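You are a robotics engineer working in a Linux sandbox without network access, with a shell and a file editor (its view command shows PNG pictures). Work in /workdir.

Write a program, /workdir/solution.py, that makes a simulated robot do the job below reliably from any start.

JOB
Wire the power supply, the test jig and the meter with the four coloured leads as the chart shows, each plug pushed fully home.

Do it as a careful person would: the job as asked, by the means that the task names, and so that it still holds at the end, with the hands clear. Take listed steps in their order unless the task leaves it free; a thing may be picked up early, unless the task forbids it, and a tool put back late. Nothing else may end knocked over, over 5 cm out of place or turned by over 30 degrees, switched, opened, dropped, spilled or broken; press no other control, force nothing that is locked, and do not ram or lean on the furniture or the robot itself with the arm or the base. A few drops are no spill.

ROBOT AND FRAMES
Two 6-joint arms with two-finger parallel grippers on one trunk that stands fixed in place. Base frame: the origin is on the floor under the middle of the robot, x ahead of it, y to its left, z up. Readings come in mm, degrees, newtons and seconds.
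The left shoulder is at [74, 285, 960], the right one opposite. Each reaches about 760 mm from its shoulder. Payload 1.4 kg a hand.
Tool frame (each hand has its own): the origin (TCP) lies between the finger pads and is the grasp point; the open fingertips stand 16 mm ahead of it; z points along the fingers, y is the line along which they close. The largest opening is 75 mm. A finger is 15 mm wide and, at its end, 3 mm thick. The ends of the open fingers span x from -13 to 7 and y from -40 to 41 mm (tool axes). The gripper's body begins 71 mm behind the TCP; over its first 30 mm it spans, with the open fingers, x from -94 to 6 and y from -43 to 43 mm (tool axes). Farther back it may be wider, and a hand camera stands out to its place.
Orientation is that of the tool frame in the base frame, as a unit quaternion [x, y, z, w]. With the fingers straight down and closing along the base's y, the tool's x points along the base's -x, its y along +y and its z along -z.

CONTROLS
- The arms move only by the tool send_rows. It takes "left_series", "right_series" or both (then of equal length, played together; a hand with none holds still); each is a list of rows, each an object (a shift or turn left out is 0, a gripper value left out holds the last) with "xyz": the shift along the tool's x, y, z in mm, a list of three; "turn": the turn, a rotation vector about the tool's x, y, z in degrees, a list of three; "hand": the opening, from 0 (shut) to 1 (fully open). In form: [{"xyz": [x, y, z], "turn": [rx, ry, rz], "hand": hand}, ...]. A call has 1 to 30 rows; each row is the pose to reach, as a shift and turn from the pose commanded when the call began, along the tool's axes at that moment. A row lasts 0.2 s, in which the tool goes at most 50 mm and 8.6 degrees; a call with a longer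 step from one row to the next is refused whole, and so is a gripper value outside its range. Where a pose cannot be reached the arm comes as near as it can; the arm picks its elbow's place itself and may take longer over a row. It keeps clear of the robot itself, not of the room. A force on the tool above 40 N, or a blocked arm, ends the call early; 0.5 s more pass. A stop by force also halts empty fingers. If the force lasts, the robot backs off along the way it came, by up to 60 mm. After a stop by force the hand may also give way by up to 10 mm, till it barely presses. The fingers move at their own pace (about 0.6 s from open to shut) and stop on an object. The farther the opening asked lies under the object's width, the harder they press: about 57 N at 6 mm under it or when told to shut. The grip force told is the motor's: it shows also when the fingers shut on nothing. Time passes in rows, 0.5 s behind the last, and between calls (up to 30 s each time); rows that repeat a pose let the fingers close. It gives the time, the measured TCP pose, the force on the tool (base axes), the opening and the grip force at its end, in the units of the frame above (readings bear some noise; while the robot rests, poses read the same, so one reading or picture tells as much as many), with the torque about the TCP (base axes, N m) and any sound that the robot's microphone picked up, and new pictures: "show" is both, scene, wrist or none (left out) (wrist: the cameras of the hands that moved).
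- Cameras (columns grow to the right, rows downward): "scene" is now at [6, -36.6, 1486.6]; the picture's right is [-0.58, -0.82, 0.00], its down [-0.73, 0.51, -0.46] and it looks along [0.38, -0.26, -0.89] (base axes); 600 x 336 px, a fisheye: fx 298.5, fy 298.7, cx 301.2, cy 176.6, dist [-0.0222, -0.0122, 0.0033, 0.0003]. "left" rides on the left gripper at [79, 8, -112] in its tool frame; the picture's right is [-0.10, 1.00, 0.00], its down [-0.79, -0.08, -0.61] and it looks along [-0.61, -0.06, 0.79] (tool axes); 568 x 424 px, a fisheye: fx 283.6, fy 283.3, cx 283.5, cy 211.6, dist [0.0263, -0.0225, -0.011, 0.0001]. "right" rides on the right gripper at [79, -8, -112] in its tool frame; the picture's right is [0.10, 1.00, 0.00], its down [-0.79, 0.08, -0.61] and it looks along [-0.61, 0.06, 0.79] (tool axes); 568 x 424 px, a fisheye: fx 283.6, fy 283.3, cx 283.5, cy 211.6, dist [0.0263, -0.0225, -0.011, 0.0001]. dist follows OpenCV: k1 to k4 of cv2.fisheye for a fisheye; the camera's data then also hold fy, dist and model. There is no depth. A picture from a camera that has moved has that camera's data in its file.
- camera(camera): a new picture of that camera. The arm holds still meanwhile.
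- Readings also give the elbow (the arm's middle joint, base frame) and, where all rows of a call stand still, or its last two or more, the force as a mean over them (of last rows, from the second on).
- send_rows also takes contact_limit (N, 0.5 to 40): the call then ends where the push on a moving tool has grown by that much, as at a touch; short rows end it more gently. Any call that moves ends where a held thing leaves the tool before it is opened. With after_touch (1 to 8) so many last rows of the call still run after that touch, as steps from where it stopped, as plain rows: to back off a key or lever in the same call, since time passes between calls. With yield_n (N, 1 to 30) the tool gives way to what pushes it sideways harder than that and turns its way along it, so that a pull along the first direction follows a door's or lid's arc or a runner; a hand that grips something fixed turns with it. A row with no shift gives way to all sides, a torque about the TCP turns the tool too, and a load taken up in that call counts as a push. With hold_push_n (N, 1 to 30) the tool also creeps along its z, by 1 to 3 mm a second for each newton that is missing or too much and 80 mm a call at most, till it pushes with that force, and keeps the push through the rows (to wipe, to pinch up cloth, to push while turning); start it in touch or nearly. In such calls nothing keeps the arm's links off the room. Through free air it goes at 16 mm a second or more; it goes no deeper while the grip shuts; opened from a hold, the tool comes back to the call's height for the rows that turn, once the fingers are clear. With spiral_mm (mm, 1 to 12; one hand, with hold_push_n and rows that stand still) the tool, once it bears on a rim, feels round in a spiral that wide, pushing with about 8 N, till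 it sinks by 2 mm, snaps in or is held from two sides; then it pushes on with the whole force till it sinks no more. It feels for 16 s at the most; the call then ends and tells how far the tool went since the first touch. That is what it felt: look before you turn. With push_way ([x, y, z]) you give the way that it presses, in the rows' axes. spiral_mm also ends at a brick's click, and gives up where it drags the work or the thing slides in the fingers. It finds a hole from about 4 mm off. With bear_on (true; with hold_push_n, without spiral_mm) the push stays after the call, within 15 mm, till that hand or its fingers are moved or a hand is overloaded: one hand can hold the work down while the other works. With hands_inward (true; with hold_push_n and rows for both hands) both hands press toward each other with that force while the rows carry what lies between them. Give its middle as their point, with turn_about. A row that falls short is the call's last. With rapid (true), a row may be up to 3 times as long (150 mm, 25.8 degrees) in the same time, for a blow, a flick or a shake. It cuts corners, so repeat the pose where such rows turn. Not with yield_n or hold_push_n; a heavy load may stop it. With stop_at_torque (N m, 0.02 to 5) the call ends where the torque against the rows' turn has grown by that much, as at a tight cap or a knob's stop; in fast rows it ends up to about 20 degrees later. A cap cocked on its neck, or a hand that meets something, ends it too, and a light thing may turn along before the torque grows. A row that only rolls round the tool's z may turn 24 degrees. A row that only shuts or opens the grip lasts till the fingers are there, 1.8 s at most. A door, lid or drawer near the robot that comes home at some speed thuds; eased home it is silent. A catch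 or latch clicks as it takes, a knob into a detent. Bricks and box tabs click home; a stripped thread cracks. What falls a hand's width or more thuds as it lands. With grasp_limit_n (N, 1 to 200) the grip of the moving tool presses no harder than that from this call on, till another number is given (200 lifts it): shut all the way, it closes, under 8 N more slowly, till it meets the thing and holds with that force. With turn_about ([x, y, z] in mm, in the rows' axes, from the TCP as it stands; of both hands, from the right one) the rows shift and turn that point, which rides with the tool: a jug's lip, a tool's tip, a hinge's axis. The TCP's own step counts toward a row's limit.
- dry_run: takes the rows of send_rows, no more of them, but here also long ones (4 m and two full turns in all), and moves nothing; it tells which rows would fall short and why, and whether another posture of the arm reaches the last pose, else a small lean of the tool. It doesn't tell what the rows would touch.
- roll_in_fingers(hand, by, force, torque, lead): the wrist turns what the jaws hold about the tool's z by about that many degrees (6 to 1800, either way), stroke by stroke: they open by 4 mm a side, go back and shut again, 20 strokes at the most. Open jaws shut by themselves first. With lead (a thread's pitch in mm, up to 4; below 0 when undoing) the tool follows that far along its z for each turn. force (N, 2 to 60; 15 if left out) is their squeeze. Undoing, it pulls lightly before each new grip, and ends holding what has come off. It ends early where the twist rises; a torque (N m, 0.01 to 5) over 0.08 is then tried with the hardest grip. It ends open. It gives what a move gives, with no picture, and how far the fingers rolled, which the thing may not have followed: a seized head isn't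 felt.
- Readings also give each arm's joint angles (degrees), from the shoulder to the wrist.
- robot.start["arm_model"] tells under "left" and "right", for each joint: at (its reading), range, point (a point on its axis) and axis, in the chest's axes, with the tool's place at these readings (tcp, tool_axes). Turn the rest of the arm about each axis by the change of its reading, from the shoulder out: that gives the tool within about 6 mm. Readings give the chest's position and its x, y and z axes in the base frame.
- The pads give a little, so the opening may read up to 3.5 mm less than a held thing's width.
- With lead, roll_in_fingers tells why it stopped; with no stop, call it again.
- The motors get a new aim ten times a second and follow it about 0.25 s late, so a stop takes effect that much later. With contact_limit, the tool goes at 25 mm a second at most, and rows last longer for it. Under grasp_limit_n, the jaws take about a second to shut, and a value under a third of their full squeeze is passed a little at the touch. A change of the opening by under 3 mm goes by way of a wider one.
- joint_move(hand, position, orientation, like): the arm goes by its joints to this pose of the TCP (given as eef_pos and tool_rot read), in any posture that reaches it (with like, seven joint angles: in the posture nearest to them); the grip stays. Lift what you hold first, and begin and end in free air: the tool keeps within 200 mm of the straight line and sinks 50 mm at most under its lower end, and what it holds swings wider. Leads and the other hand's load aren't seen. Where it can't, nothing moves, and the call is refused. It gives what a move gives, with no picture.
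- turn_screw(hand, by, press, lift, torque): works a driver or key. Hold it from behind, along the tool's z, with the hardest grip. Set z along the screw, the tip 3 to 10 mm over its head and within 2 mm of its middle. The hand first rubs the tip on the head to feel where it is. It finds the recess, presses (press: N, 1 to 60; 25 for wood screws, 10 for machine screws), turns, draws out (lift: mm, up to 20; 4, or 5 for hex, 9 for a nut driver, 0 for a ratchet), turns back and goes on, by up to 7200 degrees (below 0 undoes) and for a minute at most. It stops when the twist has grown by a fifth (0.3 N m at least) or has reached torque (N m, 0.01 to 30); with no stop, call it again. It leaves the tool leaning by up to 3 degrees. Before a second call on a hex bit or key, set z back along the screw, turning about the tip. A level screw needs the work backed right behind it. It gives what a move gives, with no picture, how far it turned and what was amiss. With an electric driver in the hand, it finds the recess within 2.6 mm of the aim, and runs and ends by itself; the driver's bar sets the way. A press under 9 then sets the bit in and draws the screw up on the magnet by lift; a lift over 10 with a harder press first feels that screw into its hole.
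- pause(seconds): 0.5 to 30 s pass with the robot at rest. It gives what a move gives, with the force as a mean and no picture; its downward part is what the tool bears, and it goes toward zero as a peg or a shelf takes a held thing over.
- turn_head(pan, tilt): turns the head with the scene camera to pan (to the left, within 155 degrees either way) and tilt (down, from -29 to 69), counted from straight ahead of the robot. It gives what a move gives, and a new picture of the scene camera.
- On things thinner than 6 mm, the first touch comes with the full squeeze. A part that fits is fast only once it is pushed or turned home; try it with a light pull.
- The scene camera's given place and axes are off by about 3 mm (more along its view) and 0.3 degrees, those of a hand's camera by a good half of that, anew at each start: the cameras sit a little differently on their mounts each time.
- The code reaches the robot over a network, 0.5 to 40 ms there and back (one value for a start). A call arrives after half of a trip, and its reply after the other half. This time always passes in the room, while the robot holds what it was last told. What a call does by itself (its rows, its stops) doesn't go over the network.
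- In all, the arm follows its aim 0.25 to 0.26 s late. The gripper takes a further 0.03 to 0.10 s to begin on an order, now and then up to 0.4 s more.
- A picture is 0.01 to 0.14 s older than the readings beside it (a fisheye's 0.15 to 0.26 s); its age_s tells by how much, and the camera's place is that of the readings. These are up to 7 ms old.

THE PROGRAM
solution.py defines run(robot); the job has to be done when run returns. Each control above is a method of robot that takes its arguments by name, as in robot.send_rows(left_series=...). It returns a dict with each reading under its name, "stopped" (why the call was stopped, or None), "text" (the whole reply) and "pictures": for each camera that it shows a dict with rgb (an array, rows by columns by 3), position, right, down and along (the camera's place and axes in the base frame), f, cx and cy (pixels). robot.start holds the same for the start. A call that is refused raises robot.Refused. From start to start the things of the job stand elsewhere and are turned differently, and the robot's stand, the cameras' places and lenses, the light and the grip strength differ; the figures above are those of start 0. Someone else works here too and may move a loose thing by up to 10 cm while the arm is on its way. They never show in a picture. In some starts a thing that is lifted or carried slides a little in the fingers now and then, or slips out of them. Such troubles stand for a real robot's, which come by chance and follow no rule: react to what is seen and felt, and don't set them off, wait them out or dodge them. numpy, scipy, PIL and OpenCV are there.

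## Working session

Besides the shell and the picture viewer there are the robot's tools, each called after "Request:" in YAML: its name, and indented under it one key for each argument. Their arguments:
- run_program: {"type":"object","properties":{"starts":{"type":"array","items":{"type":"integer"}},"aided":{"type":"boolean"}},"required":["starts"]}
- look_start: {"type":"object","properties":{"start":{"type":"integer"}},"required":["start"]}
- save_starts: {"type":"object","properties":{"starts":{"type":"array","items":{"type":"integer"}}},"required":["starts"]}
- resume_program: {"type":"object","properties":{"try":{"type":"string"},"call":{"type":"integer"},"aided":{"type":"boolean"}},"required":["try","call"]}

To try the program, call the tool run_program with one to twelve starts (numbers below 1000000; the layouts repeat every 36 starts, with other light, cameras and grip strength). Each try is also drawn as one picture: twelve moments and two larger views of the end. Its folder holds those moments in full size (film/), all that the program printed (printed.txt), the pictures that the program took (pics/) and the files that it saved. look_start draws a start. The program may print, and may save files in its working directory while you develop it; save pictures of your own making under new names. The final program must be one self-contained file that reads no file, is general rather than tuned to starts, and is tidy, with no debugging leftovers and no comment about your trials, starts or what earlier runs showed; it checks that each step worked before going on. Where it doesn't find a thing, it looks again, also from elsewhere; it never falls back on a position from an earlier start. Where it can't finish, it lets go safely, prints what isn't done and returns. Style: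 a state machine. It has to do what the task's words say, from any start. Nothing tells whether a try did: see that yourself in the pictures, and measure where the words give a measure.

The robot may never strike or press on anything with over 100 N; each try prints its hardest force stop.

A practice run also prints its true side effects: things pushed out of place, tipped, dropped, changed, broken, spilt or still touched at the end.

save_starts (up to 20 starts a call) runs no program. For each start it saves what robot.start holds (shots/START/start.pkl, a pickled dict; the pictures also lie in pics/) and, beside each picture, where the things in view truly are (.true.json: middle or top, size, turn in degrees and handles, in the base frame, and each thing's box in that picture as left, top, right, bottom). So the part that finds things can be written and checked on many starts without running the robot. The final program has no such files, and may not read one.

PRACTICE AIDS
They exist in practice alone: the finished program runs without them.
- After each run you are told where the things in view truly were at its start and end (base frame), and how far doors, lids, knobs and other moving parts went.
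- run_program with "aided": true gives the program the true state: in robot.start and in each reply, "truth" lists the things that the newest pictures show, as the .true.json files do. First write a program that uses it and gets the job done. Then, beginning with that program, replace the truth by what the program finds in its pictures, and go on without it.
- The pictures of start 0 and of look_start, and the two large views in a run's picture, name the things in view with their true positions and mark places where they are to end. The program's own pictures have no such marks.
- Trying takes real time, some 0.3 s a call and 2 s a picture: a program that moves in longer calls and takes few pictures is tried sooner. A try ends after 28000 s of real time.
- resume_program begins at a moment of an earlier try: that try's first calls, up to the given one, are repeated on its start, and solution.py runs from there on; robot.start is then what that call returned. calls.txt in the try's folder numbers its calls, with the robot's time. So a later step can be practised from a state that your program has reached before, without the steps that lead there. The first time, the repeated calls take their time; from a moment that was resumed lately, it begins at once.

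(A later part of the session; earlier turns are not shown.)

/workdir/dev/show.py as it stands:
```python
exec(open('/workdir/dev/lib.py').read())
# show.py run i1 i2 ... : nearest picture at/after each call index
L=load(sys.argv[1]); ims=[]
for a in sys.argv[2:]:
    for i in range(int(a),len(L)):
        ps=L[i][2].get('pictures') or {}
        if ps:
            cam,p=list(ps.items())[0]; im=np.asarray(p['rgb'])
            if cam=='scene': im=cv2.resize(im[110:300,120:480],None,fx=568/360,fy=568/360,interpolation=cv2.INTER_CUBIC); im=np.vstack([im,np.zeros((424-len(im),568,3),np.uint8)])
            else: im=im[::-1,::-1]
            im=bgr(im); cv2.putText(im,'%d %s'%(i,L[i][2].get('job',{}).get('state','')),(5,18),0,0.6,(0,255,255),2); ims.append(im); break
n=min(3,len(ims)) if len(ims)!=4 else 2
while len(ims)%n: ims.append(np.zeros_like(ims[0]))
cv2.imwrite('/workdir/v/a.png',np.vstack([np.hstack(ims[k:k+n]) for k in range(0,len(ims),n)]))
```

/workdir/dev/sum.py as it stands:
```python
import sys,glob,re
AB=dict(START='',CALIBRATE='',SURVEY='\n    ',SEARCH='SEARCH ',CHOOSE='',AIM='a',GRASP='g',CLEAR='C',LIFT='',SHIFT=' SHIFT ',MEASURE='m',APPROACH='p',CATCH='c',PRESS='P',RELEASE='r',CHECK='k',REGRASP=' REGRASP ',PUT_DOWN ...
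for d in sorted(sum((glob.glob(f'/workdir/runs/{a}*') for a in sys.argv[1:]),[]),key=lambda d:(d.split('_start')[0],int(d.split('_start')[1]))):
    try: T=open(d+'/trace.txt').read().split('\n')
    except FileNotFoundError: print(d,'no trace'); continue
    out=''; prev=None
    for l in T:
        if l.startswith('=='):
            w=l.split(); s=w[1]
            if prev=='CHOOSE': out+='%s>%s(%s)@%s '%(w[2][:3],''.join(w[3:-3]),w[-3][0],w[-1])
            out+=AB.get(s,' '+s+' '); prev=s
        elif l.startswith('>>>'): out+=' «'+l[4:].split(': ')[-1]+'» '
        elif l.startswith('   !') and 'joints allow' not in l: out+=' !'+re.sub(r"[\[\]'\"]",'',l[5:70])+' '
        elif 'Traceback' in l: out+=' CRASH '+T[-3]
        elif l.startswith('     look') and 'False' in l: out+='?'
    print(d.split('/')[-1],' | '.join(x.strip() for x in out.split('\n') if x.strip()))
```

Request:
run_program:
  starts: [1,2,4,5,6,13,14,15,16,17,18,19]
  aided: true

```text
start 1: the program ran to its end; ended at 701 s after 385 calls; force stops 0; side effects: none; picture: runs/031_start1/film.png
truly, at the start (base frame, mm): black test lead middle [351.0, 235.0, 743.0]; black plug middle [482.0, 265.0, 746.0], turned -111.0 degrees; black plug middle [428.0, 125.0, 746.0], turned -111.0 degrees; red test lead middle [284.0, -26.0, 744.0]; red plug middle [384.0, 62.0, 746.0], turned -84.0 degrees; red plug middle [406.0, -85.0, 746.0], turned -82.0 degrees; blue test lead middle [309.0, -54.0, 743.0]; blue plug middle [440.0, -17.0, 746.0], turned -107.0 degrees; blue plug middle [390.0, -159.0, 746.0], turned -108.0 degrees; yellow test lead middle [310.0, -240.0, 743.0]; yellow plug middle [444.0, -234.0, 746.0], turned -121.0 degrees; yellow plug middle [366.0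, -362.0, 746.0], turned -121.0 degrees
truly, at the end (base frame, mm): black test lead middle [417.0, 188.0, 761.0]; black plug middle [523.0, 275.0, 785.0], turned -90.0 degrees; black plug middle [523.0, 100.0, 785.0], turned -90.0 degrees; red test lead middle [416.0, 138.0, 763.0]; red plug middle [523.0, 220.0, 785.0], turned -90.0 degrees; red plug middle [523.0, 50.0, 785.0], turned -90.0 degrees; blue test lead middle [426.0, -205.0, 759.0]; blue plug middle [523.0, -100.0, 785.0], turned -90.0 degrees; blue plug middle [523.0, -330.0, 785.0], turned -90.0 degrees; yellow test lead middle [428.0, -133.0, 761.0]; yellow plug middle [523.0, 0.0, 785.0], turned -90.0 degrees; yellow plug middle [522.0, -220.0, 785.0], turned -90.0 degrees; spool of grey wire middle [545.0, -545.0, 763.0], turned -90.0 degrees; spool of purple wire middle [545.0, -460.0, 763.0], turned -90.0 degrees; carton of cable ties middle [545.0, 545.0, 760.0], turned -93.0 degrees; carton of crimps middle [545.0, 460.0, 760.0], turned -91.0 degrees

start 2: the program ran to its end; ended at 747 s after 428 calls; force stops 0; side effects: none; picture: runs/031_start2/film.png
truly, at the start (base frame, mm): black test lead middle [231.0, 186.0, 738.0]; black plug middle [331.0, 275.0, 746.0], turned -83.0 degrees; black plug middle [352.0, 127.0, 747.0], turned -82.0 degrees; red test lead middle [329.0, 76.0, 743.0]; red plug middle [427.0, 168.0, 746.0], turned -80.0 degrees; red plug middle [452.0, 20.0, 746.0], turned -80.0 degrees; blue test lead middle [305.0, -119.0, 743.0]; blue plug middle [371.0, -10.0, 746.0], turned -61.0 degrees; blue plug middle [444.0, -141.0, 746.0], turned -61.0 degrees; yellow test lead middle [232.0, -268.0, 738.0]; yellow plug middle [345.0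, -195.0, 746.0], turned -91.0 degrees; yellow plug middle [342.0, -345.0, 746.0], turned -91.0 degrees
truly, at the end (base frame, mm): black test lead middle [418.0, 186.0, 762.0]; black plug middle [523.0, 275.0, 785.0], turned -90.0 degrees; black plug middle [523.0, 100.0, 785.0], turned -90.0 degrees; red test lead middle [418.0, 146.0, 759.0]; red plug middle [523.0, 220.0, 785.0], turned -90.0 degrees; red plug middle [523.0, 50.0, 785.0], turned -90.0 degrees; blue test lead middle [423.0, -208.0, 761.0]; blue plug middle [523.0, -100.0, 785.0], turned -90.0 degrees; blue plug middle [523.0, -330.0, 785.0], turned -90.0 degrees; yellow test lead middle [422.0, -109.0, 761.0]; yellow plug middle [523.0, 0.0, 785.0], turned -90.0 degrees; yellow plug middle [522.0, -220.0, 785.0], turned -90.0 degrees; carton of cable ties middle [545.0, 545.0, 760.0], turned -93.0 degrees; carton of crimps middle [545.0, 460.0, 760.0], turned -91.0 degrees; spool of grey wire middle [545.0, -545.0, 763.0], turned -90.0 degrees; spool of purple wire middle [545.0, -460.0, 763.0], turned -90.0 degrees

start 4: the program ran to its end; ended at 682 s after 370 calls; force stops 0; side effects: none; picture: runs/031_start4/film.png
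truly, at the start (base frame, mm): black test lead middle [306.0, 231.0, 743.0]; black plug middle [433.0, 277.0, 746.0], turned -104.0 degrees; black plug middle [397.0, 131.0, 746.0], turned -104.0 degrees; red test lead middle [324.0, -124.0, 744.0]; red plug middle [418.0, -28.0, 746.0], turned -78.0 degrees; red plug middle [448.0, -175.0, 746.0], turned -78.0 degrees; blue test lead middle [287.0, -223.0, 743.0]; blue plug middle [381.0, -128.0, 746.0], turned -79.0 degrees; blue plug middle [411.0, -275.0, 746.0], turned -79.0 degrees; yellow test lead middle [336.0, -372.0, 743.0]; yellow plug middle [465.0, -337.0, 746.0], turned -109.0 degrees; yellow plug middle [417.0, -479.0, 746.0], turned -109.0 degrees
truly, at the end (base frame, mm): black test lead middle [417.0, 87.0, 761.0]; black plug middle [523.0, 175.0, 785.0], turned -90.0 degrees; black plug middle [523.0, 0.0, 785.0], turned -90.0 degrees; red test lead middle [416.0, 37.0, 763.0]; red plug middle [523.0, 120.0, 785.0], turned -90.0 degrees; red plug middle [523.0, -50.0, 785.0], turned -90.0 degrees; blue test lead middle [424.0, -313.0, 759.0]; blue plug middle [523.0, -200.0, 785.0], turned -90.0 degrees; blue plug middle [523.0, -430.0, 785.0], turned -90.0 degrees; yellow test lead middle [423.0, -214.0, 759.0]; yellow plug middle [523.0, -100.0, 785.0], turned -90.0 degrees; yellow plug middle [523.0, -320.0, 785.0], turned -90.0 degrees; spool of purple wire middle [545.0, -560.0, 763.0], turned -90.0 degrees; spool of grey wire middle [545.0, -645.0, 763.0], turned -90.0 degrees; carton of cable ties middle [545.0, 445.0, 760.0], turned -93.0 degrees

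start 5: the program ran to its end; ended at 681 s after 381 calls; force stops 0; side effects: none; picture: runs/031_start5/film.png
truly, at the start (base frame, mm): black test lead middle [348.0, 353.0, 743.0]; black plug middle [468.0, 413.0, 746.0], turned -97.0 degrees; black plug middle [449.0, 265.0, 746.0], turned -97.0 degrees; red test lead middle [281.0, -45.0, 743.0]; red plug middle [348.0, 71.0, 746.0], turned -62.0 degrees; red plug middle [413.0, -60.0, 746.0], turned -63.0 degrees; blue test lead middle [314.0, -50.0, 743.0]; blue plug middle [446.0, -3.0, 746.0], turned -105.0 degrees; blue plug middle [395.0, -150.0, 746.0], turned -99.0 degrees; yellow test lead middle [284.0, -278.0, 743.0]; yellow plug middle [401.0, -213.0, 746.0], turned -95.0 degrees; yellow plug middle [388.0, -363.0, 746.0], turned -95.0 degrees
truly, at the end (base frame, mm): black test lead middle [417.0, 187.0, 761.0]; black plug middle [523.0, 275.0, 785.0], turned -90.0 degrees; black plug middle [523.0, 100.0, 785.0], turned -90.0 degrees; red test lead middle [416.0, 137.0, 763.0]; red plug middle [523.0, 220.0, 785.0], turned -89.0 degrees; red plug middle [523.0, 50.0, 785.0], turned -90.0 degrees; blue test lead middle [428.0, -207.0, 758.0]; blue plug middle [523.0, -100.0, 785.0], turned -90.0 degrees; blue plug middle [523.0, -330.0, 785.0], turned -90.0 degrees; yellow test lead middle [427.0, -126.0, 759.0]; yellow plug middle [523.0, 0.0, 785.0], turned -89.0 degrees; yellow plug middle [522.0, -220.0, 785.0], turned -90.0 degrees; spool of grey wire middle [545.0, -545.0, 763.0], turned -90.0 degrees; spool of purple wire middle [545.0, -460.0, 763.0], turned -90.0 degrees; carton of cable ties middle [545.0, 545.0, 760.0], turned -93.0 degrees; carton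 of crimps middle [545.0, 460.0, 760.0], turned -91.0 degrees

start 6: the program ran to its end; ended at 657 s after 371 calls; force stops 0; side effects: none; picture: runs/031_start6/film.png
truly, at the start (base frame, mm): black test lead middle [296.0, 296.0, 743.0]; black plug middle [430.0, 303.0, 746.0], turned -121.0 degrees; black plug middle [353.0, 174.0, 746.0], turned -121.0 degrees; red test lead middle [315.0, -60.0, 744.0]; red plug middle [416.0, 30.0, 746.0], turned -82.0 degrees; red plug middle [435.0, -119.0, 746.0], turned -83.0 degrees; blue test lead middle [242.0, -118.0, 743.0]; blue plug middle [368.0, -74.0, 746.0], turned -106.0 degrees; blue plug middle [330.0, -220.0, 747.0], turned -104.0 degrees; yellow test lead middle [287.0, -263.0, 743.0]; yellow plug middle [417.0, -227.0, 746.0], turned -108.0 degrees; yellow plug middle [370.0, -369.0, 746.0], turned -108.0 degrees
truly, at the end (base frame, mm): black test lead middle [367.0, 137.0, 761.0]; black plug middle [473.0, 225.0, 785.0], turned -90.0 degrees; black plug middle [473.0, 50.0, 785.0], turned -90.0 degrees; red test lead middle [366.0, 87.0, 762.0]; red plug middle [473.0, 170.0, 785.0], turned -90.0 degrees; red plug middle [473.0, 0.0, 785.0], turned -90.0 degrees; blue test lead middle [377.0, -249.0, 758.0]; blue plug middle [473.0, -150.0, 785.0], turned -90.0 degrees; blue plug middle [473.0, -380.0, 785.0], turned -91.0 degrees; yellow test lead middle [373.0, -166.0, 760.0]; yellow plug middle [473.0, -50.0, 785.0], turned -90.0 degrees; yellow plug middle [473.0, -270.0, 785.0], turned -90.0 degrees; spool of purple wire middle [495.0, -510.0, 763.0], turned -90.0 degrees; carton of cable ties middle [495.0, 495.0, 760.0], turned -93.0 degrees; spool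 of grey wire middle [495.0, -595.0, 763.0], turned -90.0 degrees; carton of crimps middle [495.0, 410.0, 760.0], turned -91.0 degrees

start 13: the program ran to its end; ended at 742 s after 416 calls; force stops 0; side effects: none; picture: runs/031_start13/film.png
truly, at the start (base frame, mm): black test lead middle [277.0, 253.0, 743.0]; black plug middle [409.0, 279.0, 746.0], turned -113.0 degrees; black plug middle [351.0, 141.0, 746.0], turned -113.0 degrees; red test lead middle [336.0, -113.0, 743.0]; red plug middle [435.0, -22.0, 746.0], turned -81.0 degrees; red plug middle [458.0, -171.0, 746.0], turned -81.0 degrees; blue test lead middle [336.0, -148.0, 744.0]; blue plug middle [464.0, -100.0, 746.0], turned -101.0 degrees; blue plug middle [427.0, -245.0, 746.0], turned -105.0 degrees; yellow test lead middle [346.0, -452.0, 743.0]; yellow plug middle [425.0, -343.0, 746.0], turned -70.0 degrees; yellow plug middle [477.0, -484.0, 746.0], turned -70.0 degrees
truly, at the end (base frame, mm): black test lead middle [417.0, 87.0, 760.0]; black plug middle [523.0, 175.0, 785.0], turned -90.0 degrees; black plug middle [523.0, 0.0, 785.0], turned -90.0 degrees; red test lead middle [450.0, -23.0, 771.0]; red plug middle [523.0, 119.0, 785.0], turned -89.0 degrees; red plug middle [522.0, -50.0, 785.0], turned -90.0 degrees; blue test lead middle [424.0, -307.0, 760.0]; blue plug middle [523.0, -200.0, 785.0], turned -90.0 degrees; blue plug middle [523.0, -430.0, 785.0], turned -90.0 degrees; yellow test lead middle [422.0, -212.0, 760.0]; yellow plug middle [523.0, -100.0, 785.0], turned -90.0 degrees; yellow plug middle [523.0, -320.0, 785.0], turned -90.0 degrees; spool of purple wire middle [545.0, -560.0, 763.0], turned -90.0 degrees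; carton of cable ties middle [545.0, 445.0, 760.0], turned -93.0 degrees; spool of grey wire middle [545.0, -645.0, 763.0], turned -90.0 degrees

start 14: the program ran to its end; ended at 774 s after 417 calls; force stops 0; side effects: none; picture: runs/031_start14/film.png
truly, at the start (base frame, mm): black test lead middle [346.0, 229.0, 743.0]; black plug middle [476.0, 264.0, 746.0], turned -109.0 degrees; black plug middle [428.0, 122.0, 746.0], turned -109.0 degrees; red test lead middle [331.0, -8.0, 745.0]; red plug middle [439.0, 73.0, 746.0], turned -86.0 degrees; red plug middle [446.0, -77.0, 746.0], turned -89.0 degrees; blue test lead middle [331.0, 3.0, 743.0]; blue plug middle [466.0, 12.0, 746.0], turned -121.0 degrees; blue plug middle [388.0, -118.0, 746.0], turned -118.0 degrees; yellow test lead middle [320.0, -175.0, 743.0]; yellow plug middle [458.0, -176.0, 746.0], turned -126.0 degrees; yellow plug middle [369.0, -297.0, 746.0], turned -126.0 degrees; spool of purple wire middle [545.0, -460.0, 763.0], turned -90.0 degrees; spool of grey wire middle [545.0, -545.0, 763.0], turned -90.0 degrees; spool of green wire middle [630.0, -460.0, 763.0], turned -90.0 degrees; spool of orange wire middle [630.0, -545.0, 763.0], turned -90.0 degrees
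truly, at the end (base frame, mm): black test lead middle [417.0, 188.0, 761.0]; black plug middle [523.0, 275.0, 785.0], turned -90.0 degrees; black plug middle [523.0, 100.0, 785.0], turned -90.0 degrees; red test lead middle [422.0, 107.0, 762.0]; red plug middle [523.0, 219.0, 785.0], turned -88.0 degrees; red plug middle [523.0, 49.0, 785.0], turned -89.0 degrees; blue test lead middle [430.0, -192.0, 762.0]; blue plug middle [523.0, -100.0, 785.0], turned -90.0 degrees; blue plug middle [523.0, -330.0, 785.0], turned -90.0 degrees; yellow test lead middle [428.0, -133.0, 760.0]; yellow plug middle [523.0, 0.0, 785.0], turned -90.0 degrees; yellow plug middle [523.0, -220.0, 785.0], turned -91.0 degrees; carton of cable ties middle [545.0, 545.0, 760.0], turned -93.0 degrees; carton of crimps middle [545.0, 460.0, 760.0], turned -91.0 degrees; spool of grey wire middle [545.0, -545.0, 763.0], turned -90.0 degrees; spool of purple wire middle [545.0, -460.0, 763.0], turned -90.0 degrees

start 15: the program ran to its end; ended at 898 s after 577 calls; force stops 0; side effects: none; picture: runs/031_start15/film.png
truly, at the start (base frame, mm): black test lead middle [299.0, 117.0, 743.0]; black plug middle [404.0, 200.0, 746.0], turned -85.0 degrees; black plug middle [416.0, 51.0, 746.0], turned -85.0 degrees; red test lead middle [235.0, 36.0, 745.0]; red plug middle [338.0, 126.0, 746.0], turned -78.0 degrees; red plug middle [354.0, -21.0, 746.0], turned -83.0 degrees; blue test lead middle [225.0, -42.0, 742.0]; blue plug middle [346.0, 14.0, 746.0], turned -98.0 degrees; blue plug middle [325.0, -131.0, 746.0], turned -99.0 degrees; yellow test lead middle [244.0, -279.0, 743.0]; yellow plug middle [344.0, -190.0, 746.0], turned -83.0 degrees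; yellow plug middle [364.0, -339.0, 746.0], turned -83.0 degrees
truly, at the end (base frame, mm): black test lead middle [367.0, 137.0, 759.0]; black plug middle [473.0, 225.0, 785.0], turned -90.0 degrees; black plug middle [473.0, 50.0, 785.0], turned -90.0 degrees; red test lead middle [366.0, 85.0, 764.0]; red plug middle [473.0, 170.0, 785.0], turned -90.0 degrees; red plug middle [473.0, 0.0, 785.0], turned -90.0 degrees; blue test lead middle [380.0, -263.0, 761.0]; blue plug middle [472.0, -150.0, 785.0], turned -90.0 degrees; blue plug middle [473.0, -380.0, 785.0], turned -90.0 degrees; yellow test lead middle [373.0, -157.0, 760.0]; yellow plug middle [473.0, -50.0, 785.0], turned -90.0 degrees; yellow plug middle [473.0, -270.0, 785.0], turned -90.0 degrees; spool of purple wire middle [495.0, -510.0, 763.0], turned -90.0 degrees; carton of cable ties middle [495.0, 495.0, 760.0], turned -93.0 degrees; spool of grey wire middle [495.0, -595.0, 763.0], turned -90.0 degrees; carton of crimps middle [495.0, 410.0, 760.0], turned -91.0 degrees
red plug for 24 V: the way down is blocked
red plug for 24 V: the way down is blocked

start 16: the program ran to its end; ended at 690 s after 383 calls; force stops 0; side effects: none; picture: runs/031_start16/film.png
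truly, at the start (base frame, mm): black test lead middle [271.0, 226.0, 742.0]; black plug middle [403.0, 249.0, 746.0], turned -114.0 degrees; black plug middle [342.0, 112.0, 746.0], turned -114.0 degrees; red test lead middle [362.0, 83.0, 743.0]; red plug middle [457.0, 177.0, 746.0], turned -79.0 degrees; red plug middle [486.0, 30.0, 746.0], turned -79.0 degrees; blue test lead middle [333.0, -5.0, 744.0]; blue plug middle [440.0, 76.0, 746.0], turned -86.0 degrees; blue plug middle [449.0, -74.0, 746.0], turned -87.0 degrees; yellow test lead middle [319.0, -271.0, 743.0]; yellow plug middle [444.0, -221.0, 746.0], turned -102.0 degrees; yellow plug middle [413.0, -368.0, 746.0], turned -102.0 degrees; carton of crimps middle [545.0, 460.0, 760.0], turned -91.0 degrees; carton of cable ties middle [545.0, 545.0, 760.0], turned -93.0 degrees; carton of ferrules middle [630.0, 460.0, 770.0], turned -87.0 degrees; carton of test clips middle [630.0, 545.0, 770.0], turned -89.0 degrees
truly, at the end (base frame, mm): black test lead middle [417.0, 188.0, 761.0]; black plug middle [523.0, 275.0, 785.0], turned -90.0 degrees; black plug middle [523.0, 100.0, 785.0], turned -90.0 degrees; red test lead middle [425.0, 105.0, 758.0]; red plug middle [523.0, 219.0, 785.0], turned -88.0 degrees; red plug middle [523.0, 49.0, 785.0], turned -89.0 degrees; blue test lead middle [428.0, -201.0, 759.0]; blue plug middle [523.0, -100.0, 785.0], turned -90.0 degrees; blue plug middle [523.0, -330.0, 785.0], turned -90.0 degrees; yellow test lead middle [426.0, -124.0, 761.0]; yellow plug middle [523.0, 0.0, 785.0], turned -89.0 degrees; yellow plug middle [523.0, -220.0, 785.0], turned -90.0 degrees; spool of grey wire middle [545.0, -545.0, 763.0], turned -90.0 degrees; spool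 of purple wire middle [545.0, -460.0, 763.0], turned -90.0 degrees; carton of cable ties middle [545.0, 545.0, 760.0], turned -93.0 degrees; carton of crimps middle [545.0, 460.0, 760.0], turned -91.0 degrees
blue plug for C: not where it was seen

start 17: the program ran to its end; ended at 777 s after 1085 calls; force stops 0; side effects: none; picture: runs/031_start17/film.png
truly, at the start (base frame, mm): black test lead middle [282.0, 135.0, 743.0]; black plug middle [337.0, 263.0, 746.0], turned -54.0 degrees; black plug middle [409.0, 137.0, 746.0], turned -52.0 degrees; red test lead middle [304.0, 154.0, 743.0]; red plug middle [445.0, 188.0, 746.0], turned -109.0 degrees; red plug middle [368.0, 36.0, 747.0], turned -113.0 degrees; blue test lead middle [342.0, -50.0, 743.0]; blue plug middle [476.0, -44.0, 746.0], turned -122.0 degrees; blue plug middle [397.0, -172.0, 746.0], turned -122.0 degrees; yellow test lead middle [311.0, -268.0, 743.0]; yellow plug middle [444.0, -252.0, 746.0], turned -117.0 degrees; yellow plug middle [376.0, -386.0, 746.0], turned -117.0 degrees; carton of crimps middle [545.0, 460.0, 760.0], turned -91.0 degrees; carton of cable ties middle [545.0, 545.0, 760.0], turned -93.0 degrees; carton of ferrules middle [630.0, 460.0, 770.0], turned -87.0 degrees; carton of test clips middle [630.0, 545.0, 770.0], turned -89.0 degrees
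truly, at the end (base frame, mm): black test lead middle [417.0, 187.0, 760.0]; black plug middle [523.0, 275.0, 785.0], turned -90.0 degrees; black plug middle [523.0, 100.0, 785.0], turned -90.0 degrees; red test lead middle [416.0, 136.0, 763.0]; red plug middle [523.0, 220.0, 785.0], turned -91.0 degrees; red plug middle [523.0, 50.0, 785.0], turned -90.0 degrees; blue test lead middle [426.0, -205.0, 759.0]; blue plug middle [523.0, -100.0, 785.0], turned -90.0 degrees; blue plug middle [523.0, -330.0, 785.0], turned -90.0 degrees; yellow test lead middle [428.0, -133.0, 761.0]; yellow plug middle [523.0, -1.0, 785.0], turned -89.0 degrees; yellow plug middle [523.0, -220.0, 785.0], turned -90.0 degrees; spool of grey wire middle [545.0, -545.0, 763.0], turned -90.0 degrees; carton of cable ties middle [545.0, 545.0, 760.0], turned -93.0 degrees; spool of purple wire middle [545.0, -460.0, 763.0], turned -90.0 degrees; carton of crimps middle [545.0, 460.0, 760.0], turned -91.0 degrees
red plug for 24 V: out of reach
red plug for 24 V: not reached
red plug for 24 V: not reached

start 18: the program ran to its end; ended at 737 s after 430 calls; force stops 0; side effects: none; picture: runs/031_start18/film.png
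truly, at the start (base frame, mm): black test lead middle [230.0, 206.0, 744.0]; black plug middle [313.0, 313.0, 746.0], turned -72.0 degrees; black plug middle [358.0, 169.0, 747.0], turned -72.0 degrees; red test lead middle [254.0, 102.0, 743.0]; red plug middle [388.0, 106.0, 746.0], turned -122.0 degrees; red plug middle [308.0, -21.0, 746.0], turned -122.0 degrees; blue test lead middle [290.0, -105.0, 743.0]; blue plug middle [425.0, -100.0, 746.0], turned -122.0 degrees; blue plug middle [340.0, -233.0, 747.0], turned -126.0 degrees; yellow test lead middle [264.0, -277.0, 743.0]; yellow plug middle [353.0, -167.0, 746.0], turned -69.0 degrees; yellow plug middle [389.0, -322.0, 746.0], turned -77.0 degrees
truly, at the end (base frame, mm): black test lead middle [369.0, 131.0, 761.0]; black plug middle [473.0, 225.0, 785.0], turned -90.0 degrees; black plug middle [473.0, 50.0, 785.0], turned -90.0 degrees; red test lead middle [372.0, 105.0, 760.0]; red plug middle [473.0, 170.0, 785.0], turned -90.0 degrees; red plug middle [473.0, 0.0, 785.0], turned -90.0 degrees; blue test lead middle [374.0, -264.0, 760.0]; blue plug middle [473.0, -150.0, 785.0], turned -90.0 degrees; blue plug middle [473.0, -380.0, 785.0], turned -90.0 degrees; yellow test lead middle [373.0, -159.0, 760.0]; yellow plug middle [473.0, -50.0, 785.0], turned -90.0 degrees; yellow plug middle [473.0, -270.0, 785.0], turned -90.0 degrees; spool of purple wire middle [495.0, -510.0, 763.0], turned -90.0 degrees; spool of grey wire middle [495.0, -595.0, 763.0], turned -90.0 degrees; carton of cable ties middle [495.0, 495.0, 760.0], turned -93.0 degrees; carton of crimps middle [495.0, 410.0, 760.0], turned -91.0 degrees

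start 19: the program ran to its end; ended at 786 s after 443 calls; force stops 0; side effects: none; picture: runs/031_start19/film.png
truly, at the start (base frame, mm): black test lead middle [302.0, 348.0, 743.0]; black plug middle [434.0, 369.0, 746.0], turned -115.0 degrees; black plug middle [372.0, 233.0, 746.0], turned -115.0 degrees; red test lead middle [308.0, 45.0, 743.0]; red plug middle [373.0, 162.0, 746.0], turned -62.0 degrees; red plug middle [443.0, 29.0, 746.0], turned -62.0 degrees; blue test lead middle [323.0, -105.0, 743.0]; blue plug middle [435.0, -27.0, 746.0], turned -86.0 degrees; blue plug middle [436.0, -178.0, 746.0], turned -91.0 degrees; yellow test lead middle [288.0, -256.0, 743.0]; yellow plug middle [412.0, -229.0, 746.0], turned -112.0 degrees; yellow plug middle [373.0, -364.0, 746.0], turned -115.0 degrees
truly, at the end (base frame, mm): black test lead middle [417.0, 187.0, 761.0]; black plug middle [523.0, 275.0, 785.0], turned -90.0 degrees; black plug middle [523.0, 100.0, 785.0], turned -90.0 degrees; red test lead middle [418.0, 141.0, 759.0]; red plug middle [523.0, 220.0, 785.0], turned -90.0 degrees; red plug middle [523.0, 50.0, 785.0], turned -90.0 degrees; blue test lead middle [427.0, -206.0, 758.0]; blue plug middle [523.0, -100.0, 785.0], turned -90.0 degrees; blue plug middle [523.0, -330.0, 785.0], turned -90.0 degrees; yellow test lead middle [428.0, -130.0, 761.0]; yellow plug middle [523.0, 0.0, 785.0], turned -89.0 degrees; yellow plug middle [523.0, -220.0, 785.0], turned -90.0 degrees; spool of grey wire middle [545.0, -545.0, 763.0], turned -90.0 degrees; carton of cable ties middle [545.0, 545.0, 760.0], turned -93.0 degrees; spool of purple wire middle [545.0, -460.0, 763.0], turned -90.0 degrees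; carton of crimps middle [545.0, 460.0, 760.0], turned -91.0 degrees
```

```bash
cd /workdir && python3 dev/sum.py 031; cp solution.py /tmp/dev031.py; mkdir -p bak && cat src/[0-9]*.py > bak/v031.py
```

```text
031_start1 bla>0V(l)@21 agmpppcPrk | bla>IN-(l)@62 agmppcPrk | red>24V(l)@99 agmppcPr !128 left hand out of reach, approached as far as the arm can: r k | red>IN+(r)@137 agmpppcPrk | blu>COM(r)@180 agmpcPrk | blu>C(r)@214 agmpcPrk | yel>A(r)@248 agCmppcPrk | yel>VOLT(r)@288 ag?CmpcPWpcPWmpcP !342 stopped in row 5 (right hand): the arm was blocked; the com rk | I I I I I I I I I F
031_start2 bla>IN-(l)@21 a SHIFT agmpcPrk | bla>0V(l)@85 agmpppcPrk | red>24V(l)@125 agCmpcPrk | red>IN+(l)@161 agmppppcPrk | blu>COM(r)@204 agmppppppcPrk | blu>C(r)@255 agmppcPrk | yel>A(r)@300 a SHIFT agmppcPrk | yel>VOLT(r)@359 ag?mppcPrk | I I I I I I I I I F
031_start4 bla>IN-(l)@21 agmppcPrk | bla>0V(l)@61 agmppcPrk | red>24V(l)@98 agmppcPrk | red>IN+(r)@135 agmppcPrk | blu>COM(r)@172 agCmppppppcPrk | blu>C(r)@224 agmpcPrk | yel>A(r)@259 agmpcPrk | yel>VOLT(r)@294 a SHIFT agmpcPrk | I I I I I I I I I F
031_start5 bla>IN-(l)@21 agmpppcPrk | bla>0V(l)@63 agmppcPrk | red>24V(l)@100 agmpppppcPrk | red>IN+(r)@155 agmppcPrk | blu>COM(r)@194 agmpcPrk | blu>C(r)@230 agmpcPr !257 right hand out of reach, approached as far as the arm can:  k | yel>A(r)@266 a SHIFT agmppcPrk | yel>VOLT(r)@318 agCmpcPrk | I I I I I I I I I F
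031_start6 bla>IN-(l)@21 agmppcPrk | bla>0V(l)@59 agmpppcPrk | red>24V(l)@100 agmpcPrk | red>IN+(r)@133 agCmppcPr !162 right hand out of reach, approached as far as the arm can:  k | blu>COM(r)@171 a SHIFT agmppcPrk | blu>C(r)@225 agmpcPrk | yel>A(r)@260 agmppcPr !289 right hand out of reach, approached as far as the arm can:  k | yel>VOLT(r)@298 a SHIFT agmpcPrk | I I I I I I I I I F
031_start13 bla>IN-(l)@21 agmpppcPrk | bla>0V(l)@63 agmppppppppcPrk | red>24V(l)@120 agmpppcPrk | red>IN+(r)@160 agmppcPrk | blu>COM(r)@197 agmppcPrk | blu>C(r)@234 a SHIFT aa SHIFT agmpppcPrk | yel>A(r)@301 agCmpcPrk | yel>VOLT(r)@338 a SHIFT  !346 stopped in row 2 (right hand): the held thing left the tool agmpcPrk | I I I I I I I I I F
031_start14 bla>0V(l)@21 agmpppcPrk | bla>IN-(l)@61 agmppcPrk | red>24V(l)@100 agCmppcPrk | red>IN+(r)@139 agmpppcPrk | blu>COM(r)@179 a SHIFT agmppcPrk | blu>C(r)@234 a SHIFT aa SHIFT agmpcPrk | yel>A(r)@316 agmpcPrk | yel>VOLT(r)@350 agmppcPrk | I I I I I I I I I F
031_start15 bla>0V(l)@21 agmpcPrk | bla>IN-(l)@57 agmpppcPrk | red>24V(l)@98 a SHIFT  «the way down is blocked» a SHIFT  «the way down is blocked» | red>IN+(r)@153 a SHIFT agmppcPrk | blu>COM(r)@213 a SHIFT agmpcPrk | blu>C(r)@308 agmppcPrk | yel>A(r)@346 a SHIFT a SHIFT agmppcPrk | yel>VOLT(r)@431 a SHIFT agCmpcPrk | red>24V(l)@479 a SHIFT agmppppcPrk | I I I I I I I I I F
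031_start16 bla>0V(l)@21 agmppcPrk | bla>IN-(l)@58 agCmpppcPrk | red>24V(l)@100 agmpcPrk | red>IN+(l)@134 agmppcPrk | blu>COM(r)@171 agmppcPrk | blu>C(r)@208 a SHIFT a «not where it was seen» | blu>C(r)@231 agmppcPrk | yel>A(r)@268 agCmpppcPrk | yel>VOLT(r)@313 agCmppcPrk | I I I I I I I I I F
031_start17 bla>IN-(l)@21 agmppcPrk | bla>0V(l)@58 a SHIFT agmpcPr !103 left hand out of reach, approached as far as the arm can: r k | red>24V(l)@112 a SHIFT  «out of reach» | red>IN+(l)@768 a SHIFT agmppcPr !814 left hand out of reach, approached as far as the arm can: r k | red>24V(l)@822 a «not reached» | blu>COM(r)@823 agmpcPrk | blu>C(r)@858 agmpppcPrk | yel>A(r)@898 agCmpppcPrk | yel>VOLT(r)@940 ag?CmppcPrk | red>24V(l)@981 a «not reached» | red>24V(l)@982 a SHIFT  !1019 stopped in row 2 (left hand): the held thing left the tool agmppcPrk | I I I I I I I I I F
031_start18 bla>IN-(l)@21 agCmppcPrk | bla>0V(l)@62 agmppcPr !91 left hand out of reach, approached as far as the arm can: ro k | red>24V(l)@100 agmpppppcPrk | red>IN+(r)@145 a SHIFT agmppcPrk | blu>COM(r)@205 a SHIFT agmppcPrk | blu>C(r)@258 agmppcPrk | yel>A(r)@295 a SHIFT a SHIFT agmpppcPrk | yel>VOLT(r)@368 ag?CmpcPrk | I I I I I I I I I F
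031_start19 bla>IN-(l)@21 agmpppcPrk | bla>0V(l)@61 agmppcPr !90 left hand out of reach, approached as far as the arm can: ro k | red>24V(l)@99 a SHIFT agmppcPrk | red>IN+(l)@150 agmppcPr !179 left hand out of reach, approached as far as the arm can: r k | blu>COM(r)@187 agmpppcPWpcPWmppcPr !248 right hand out of reach, approached as far as the arm can:  k | blu>C(r)@257 agmpppppcPr !295 right hand out of reach, approached as far as the arm can:  k | yel>A(r)@304 a SHIFT agCmpppcPrk | yel>VOLT(r)@364 ag?CmpcPWpcPrk | I I I I I I I I I F
```

```bash
cd /workdir && cat dev/seg.sh; dev/seg.sh 031_start17 100 125 150; dev/seg.sh 031_start17 760 830 150; dev/seg.sh 031_start17 975 1045 150
```

```text
#!/bin/bash
# seg.sh run from to : trace lines between call indices
awk -v a=$2 -v b=$3 '/^==/{i=$NF} i>=a && i<b' /workdir/runs/$1/trace.txt | cut -c1-${4:-200}
== RELEASE black 0 V left i 103
   ! 103 ["left hand out of reach, approached as far as the arm can: row 1 (row 1: the arm can't take that pose from this posture; short by 0.0 mm and
== CHECK black 0 V left i 105
     look 108 True [-0.9 -0.3 -1.8 0.1 0.5 -0.1] 
   gap 0 V -0.7 True
== SURVEY black 0 V left i 109
   find red 0.62[-39 146 -83] 0.57[-155 26 -67] 0.25[-139 261 45] 0.20[-118 275 38] 0.20[-180 225 -143]
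   find blue 0.61[-48 -50 -30] 0.59[-127 -178 -30] 0.22[-165 46 105] 0.17[-237 -7 -143] 0.15[-264 -75 120]
   find yellow 0.53[-148 -392 -30] 0.49[-82 -258 -30]
   loose {'red': ['[-39 146 -83]', '[-155 26 -67]'], 'blue': ['[-48 -50 -30]', '[-127 -178 -30]'], 'yellow': ['[-148 -392 -30]', '[-82 -258 -30]']}
== CHOOSE black 0 V left i 112
== AIM red 24 V left i 112
     look 114 True [-0.8 0.8 -0.4 -0.0 0.2 0.1] 
   find red 0.80[-38 146 -75] 0.72[-156 24 -67] 0.20[-68 210 120] 0.20[-112 272 158]
   fit_plug red [-38.6 145.2 6.0] hd -75 d [0.6 -0.9 -0.2] [1.1 1.5 -0.1] share 0.86 loc True
   clutter 0 behind 0 lean 22
== SHIFT red 24 V left i 119
>>> red plug for 24 V: out of reach
   shifted to [-39 145 -75]
== SURVEY red 24 V left i 767
   find red 0.62[-39 146 -83] 0.57[-155 26 -67] 0.26[-139 261 45] 0.20[-118 275 38] 0.20[-180 225 -143]
   find blue 0.61[-48 -50 -30] 0.57[-129 -178 -30] 0.22[-165 46 105] 0.16[-237 -7 -143] 0.15[-261 -89 135]
   find yellow 0.53[-150 -392 -30] 0.48[-82 -258 -30]
   loose {'red': ['[-39 146 -83]', '[-155 26 -67]'], 'blue': ['[-48 -50 -30]', '[-129 -178 -30]'], 'yellow': ['[-150 -392 -30]', '[-82 -258 -30]']}
== CHOOSE red 24 V left i 768
== AIM red IN + left i 768
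     look 770 True [1.4 -0.4 0.3 -0.2 -0.1 0.1] 
   find red 0.75[-41 147 -83] 0.73[-158 26 -75] 0.23[-159 234 -128] 0.22[-190 140 -75] 0.22[-194 164 -90]
   fit_plug red [-156.9 25.8 6.4] hd -71 d [0.1 1.2 0.3] [-1.2 1.8 3.7] share 0.86 loc True
   clutter 20 behind 0 lean 0
== SHIFT red IN + left i 771
   lower True 1 [0.4 0.0 1.4]
   shifted to [-144 51 -71]
== AIM red IN + left i 784
     look 786 True [-0.2 -0.4 0.3 -0.1 0.1 -0.2] 
   find red 0.75[-40 145 -75] 0.74[-144 48 -67] 0.21[-184 247 -158] 0.21[-104 280 23] 0.20[-193 227 75]
   fit_plug red [-143.7 46.6 6.6] hd -69 d [1.0 0.1 0.4] [-0.2 2.6 -1.1] share 0.86 loc True
   clutter 0 behind 0 lean 0
== GRASP red IN + left i 789
     look 790 True [5.2 -0.0 0.7 0.0 -0.3 0.5] 
   fit_plug red [-142.6 45.1 7.0] hd -70 d [1.9 0.5 0.8] [-0.6 -2.3 -1.7] share 0.93 loc True
   lower True 1 [3.3 -1.0 1.4]
   held [-2.3 0.4 -1.8] open 11.7
== LIFT red IN + left i 793
== MEASURE red IN + left i 794
     look 796 True [-0.6 -0.1 -0.5 0.1 0.1 -0.1] tip [-103.4 0.2 8.9]
   fit_held red tip [-0.0 -0.1 -0.8] pitch -1.8 [0.77 0.88 0.75 0.85 0.60 0.53] loc True
     look 798 True [-0.1 0.3 0.1 0.1 -0.1 -0.1] tip [-35.1 -0.9 1.0]
== APPROACH red IN + left i 799
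     look 801 True [-0.6 -0.3 0.1 0.1 -0.1 -0.0] tip [-4.9 0.2 2.8]
   tip [-4.5 0.3 2.6] seen [-4.9 0.2 2.8] open 11.7
== APPROACH red IN + left i 802
     look 804 True [-0.3 0.2 -0.0 -0.0 -0.1 0.0] tip [-4.3 -0.7 1.7]
   tip [-4.0 -0.9 1.6] seen [-4.3 -0.7 1.7] open 11.7
== CATCH red IN + left i 805
   tip [5.4 0.4 0.3] seen [-4.3 -0.7 1.7] open 11.7
== PRESS red IN + left i 806
     F 3 True [7.0 -0.0 0.9] 
     F 6 True [9.9 -0.2 0.9] 
     F 8 True [13.6 -0.0 1.3] 
     F 10 True [14.9 -0.7 1.2] 
     F 12 True [16.5 -0.3 1.4] 
     F 14 True [20.2 -0.3 1.5] snap
     F 10.0 True [20.0 -0.1 0.9] 
     F 2.0 True [18.5 0.5 1.8] 
   tip [18.5 0.5 1.8] seen [-4.3 -0.7 1.7] open 11.7
== RELEASE red IN + left i 814
   ! 814 ["left hand out of reach, approached as far as the arm can: row 1 (row 1: the arm can't take that pose from this posture; short by 0.0 mm and
== CHECK red IN + left i 816
     look 819 True [-3.4 1.7 -2.8 0.2 0.7 -0.1] 
   gap IN + -1.3 True
== SURVEY red IN + left i 820
   find red 0.66[-24 144 -22] 0.23[-37 55 172] 0.18[-161 196 53] 0.16[-80 48 -173] 0.16[-114 49 180]
   find blue 0.61[-48 -50 -30] 0.57[-129 -178 -30] 0.16[-237 -7 -143] 0.15[-261 -88 135] 0.14[-159 21 0]
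   find yellow 0.54[-150 -392 -30] 0.49[-82 -258 -30]
   loose {'red': ['[-24 144 -22]'], 'blue': ['[-48 -50 -30]', '[-129 -178 -30]'], 'yellow': ['[-150 -392 -30]', '[-82 -258 -30]']}
== CHOOSE red IN + left i 822
== AIM red 24 V left i 822
>>> red plug for 24 V: not reached
== SURVEY red 24 V left i 822
   find red 0.66[-23 144 -22] 0.22[-40 55 172] 0.17[-156 198 45] 0.17[-79 48 -173] 0.16[-112 49 180]
   find blue 0.62[-48 -50 -30] 0.58[-129 -178 -30] 0.16[-237 -7 -143] 0.15[-264 -74 120] 0.14[-223 -126 158]
   find yellow 0.53[-148 -392 -30] 0.48[-82 -258 -30]
   loose {'red': ['[-23 144 -22]'], 'blue': ['[-48 -50 -30]', '[-129 -178 -30]'], 'yellow': ['[-148 -392 -30]', '[-82 -258 -30]']}
== CHOOSE red 24 V left i 823
== AIM blue COM right i 823
     look 825 True [3.5 -0.2 1.9 -0.6 -0.1 0.3] 
   find blue 0.68[-48 -48 -30] 0.64[-128 -177 -30] 0.19[-214 -124 -30] 0.17[-261 -69 112] 0.17[-257 -43 -128]
   fit_plug blue [-127.8 -177.6 6.4] hd -32 d [0.6 0.2 0.3] [0.5 3.4 -1.6] share 0.98 loc True
   clutter 0 behind 0 lean -7
== GRASP blue COM right i 828
     look 829 True [1.6 -0.1 0.0 0.2 -0.1 0.1] 
   fit_plug blue [-126.6 -177.4 6.3] hd -31 d [1.0 0.8 0.2] [2.5 0.0 0.7] share 1.00 loc True
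   lower True 3 [0.9 0.2 -0.6]
   held [-0.6 0.0 0.8] open 11.7
== CHECK yellow VOLT right i 975
     look 977 True [-0.6 -0.0 -0.1 0.1 0.3 -0.0] 
   gap VOLT -0.1 True
== SURVEY yellow VOLT right i 978
   find red 0.67[-24 144 -22] 0.22[-41 55 172] 0.18[-162 195 60] 0.17[-81 48 -173] 0.16[-114 49 180]
   loose {'red': ['[-24 144 -22]']}
== CHOOSE yellow VOLT right i 981
== AIM red 24 V left i 981
>>> red plug for 24 V: not reached
== SURVEY red 24 V left i 981
   find red 0.67[-24 144 -22] 0.24[-37 55 172] 0.18[-156 198 45] 0.17[-80 48 -173] 0.15[-134 199 15]
   loose {'red': ['[-24 144 -22]']}
== CHOOSE red 24 V left i 982
== AIM red 24 V left i 982
     look 984 True [-0.1 -0.9 0.4 -0.2 -0.1 -0.1] 
   find red 0.72[-26 142 -30] 0.22[-152 71 127] 0.21[-87 184 142]
   fit_plug red [-25.4 142.2 6.3] hd -30 d [0.2 0.0 0.2] [-0.8 -3.2 -0.2] share 0.95 loc True
   clutter 0 behind 1 lean 32
== SHIFT red 24 V left i 989
   lower True 1 [1.0 0.1 0.6]
   ! 1019 ['stopped in row 2 (left hand): the held thing left the tool; the commanded pose is now the measured one']
   shifted to [-60 142 -30]
== AIM red 24 V left i 1024
     look 1026 True [-0.4 -2.0 0.6 -0.1 -0.2 -0.5] 
   find red 0.78[-58 143 -30] 0.22[-52 23 -173] 0.21[-170 182 180] 0.20[-100 40 0] 0.20[-61 39 7]
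   fit_plug red [-57.2 142.8 6.5] hd -29 d [0.7 -0.2 0.3] [-0.5 1.8 1.3] share 0.98 loc True
   clutter 0 behind 0 lean 2
== GRASP red 24 V left i 1029
     look 1030 True [1.1 0.3 0.9 -0.1 -0.2 0.2] 
   fit_plug red [-56.2 142.9 6.6] hd -28 d [0.8 0.5 0.5] [0.2 -0.8 0.4] share 1.00 loc True
   lower True 1 [1.4 -0.2 -0.3]
   held [-2.3 0.3 -0.3] open 11.7
== LIFT red 24 V left i 1033
== MEASURE red 24 V left i 1034
     look 1035 True [0.4 0.9 -0.0 -0.1 -0.0 0.3] tip [-103.1 4.3 7.2]
   fit_held red tip [-0.0 0.1 -0.7] pitch -0.4 [0.70 0.64 0.79 0.88 0.54 0.44] loc True
     look 1037 True [0.5 2.1 0.6 -0.0 -0.1 0.1] tip [-35.5 -0.7 -0.8]
== APPROACH red 24 V left i 1038
     look 1040 True [-0.1 0.1 0.4 -0.3 -0.2 -0.2] tip [-3.9 0.0 3.2]
   tip [-3.8 -0.1 2.9] seen [-3.9 0.0 3.2] open 11.7
== APPROACH red 24 V left i 1041
     look 1043 True [-0.1 -0.2 0.3 -0.1 -0.1 -0.2] tip [-5.4 0.4 1.2]
   tip [-5.3 0.4 0.9] seen [-5.4 0.4 1.2] open 11.7
== CATCH red 24 V left i 1044
   tip [4.1 0.1 0.2] seen [-5.4 0.4 1.2] open 11.7
```

```bash
cd /workdir && python3 dev/show.py 031_start17 20 110 113 767 821 980 983 1022 1025
```

```text
(no output)
```

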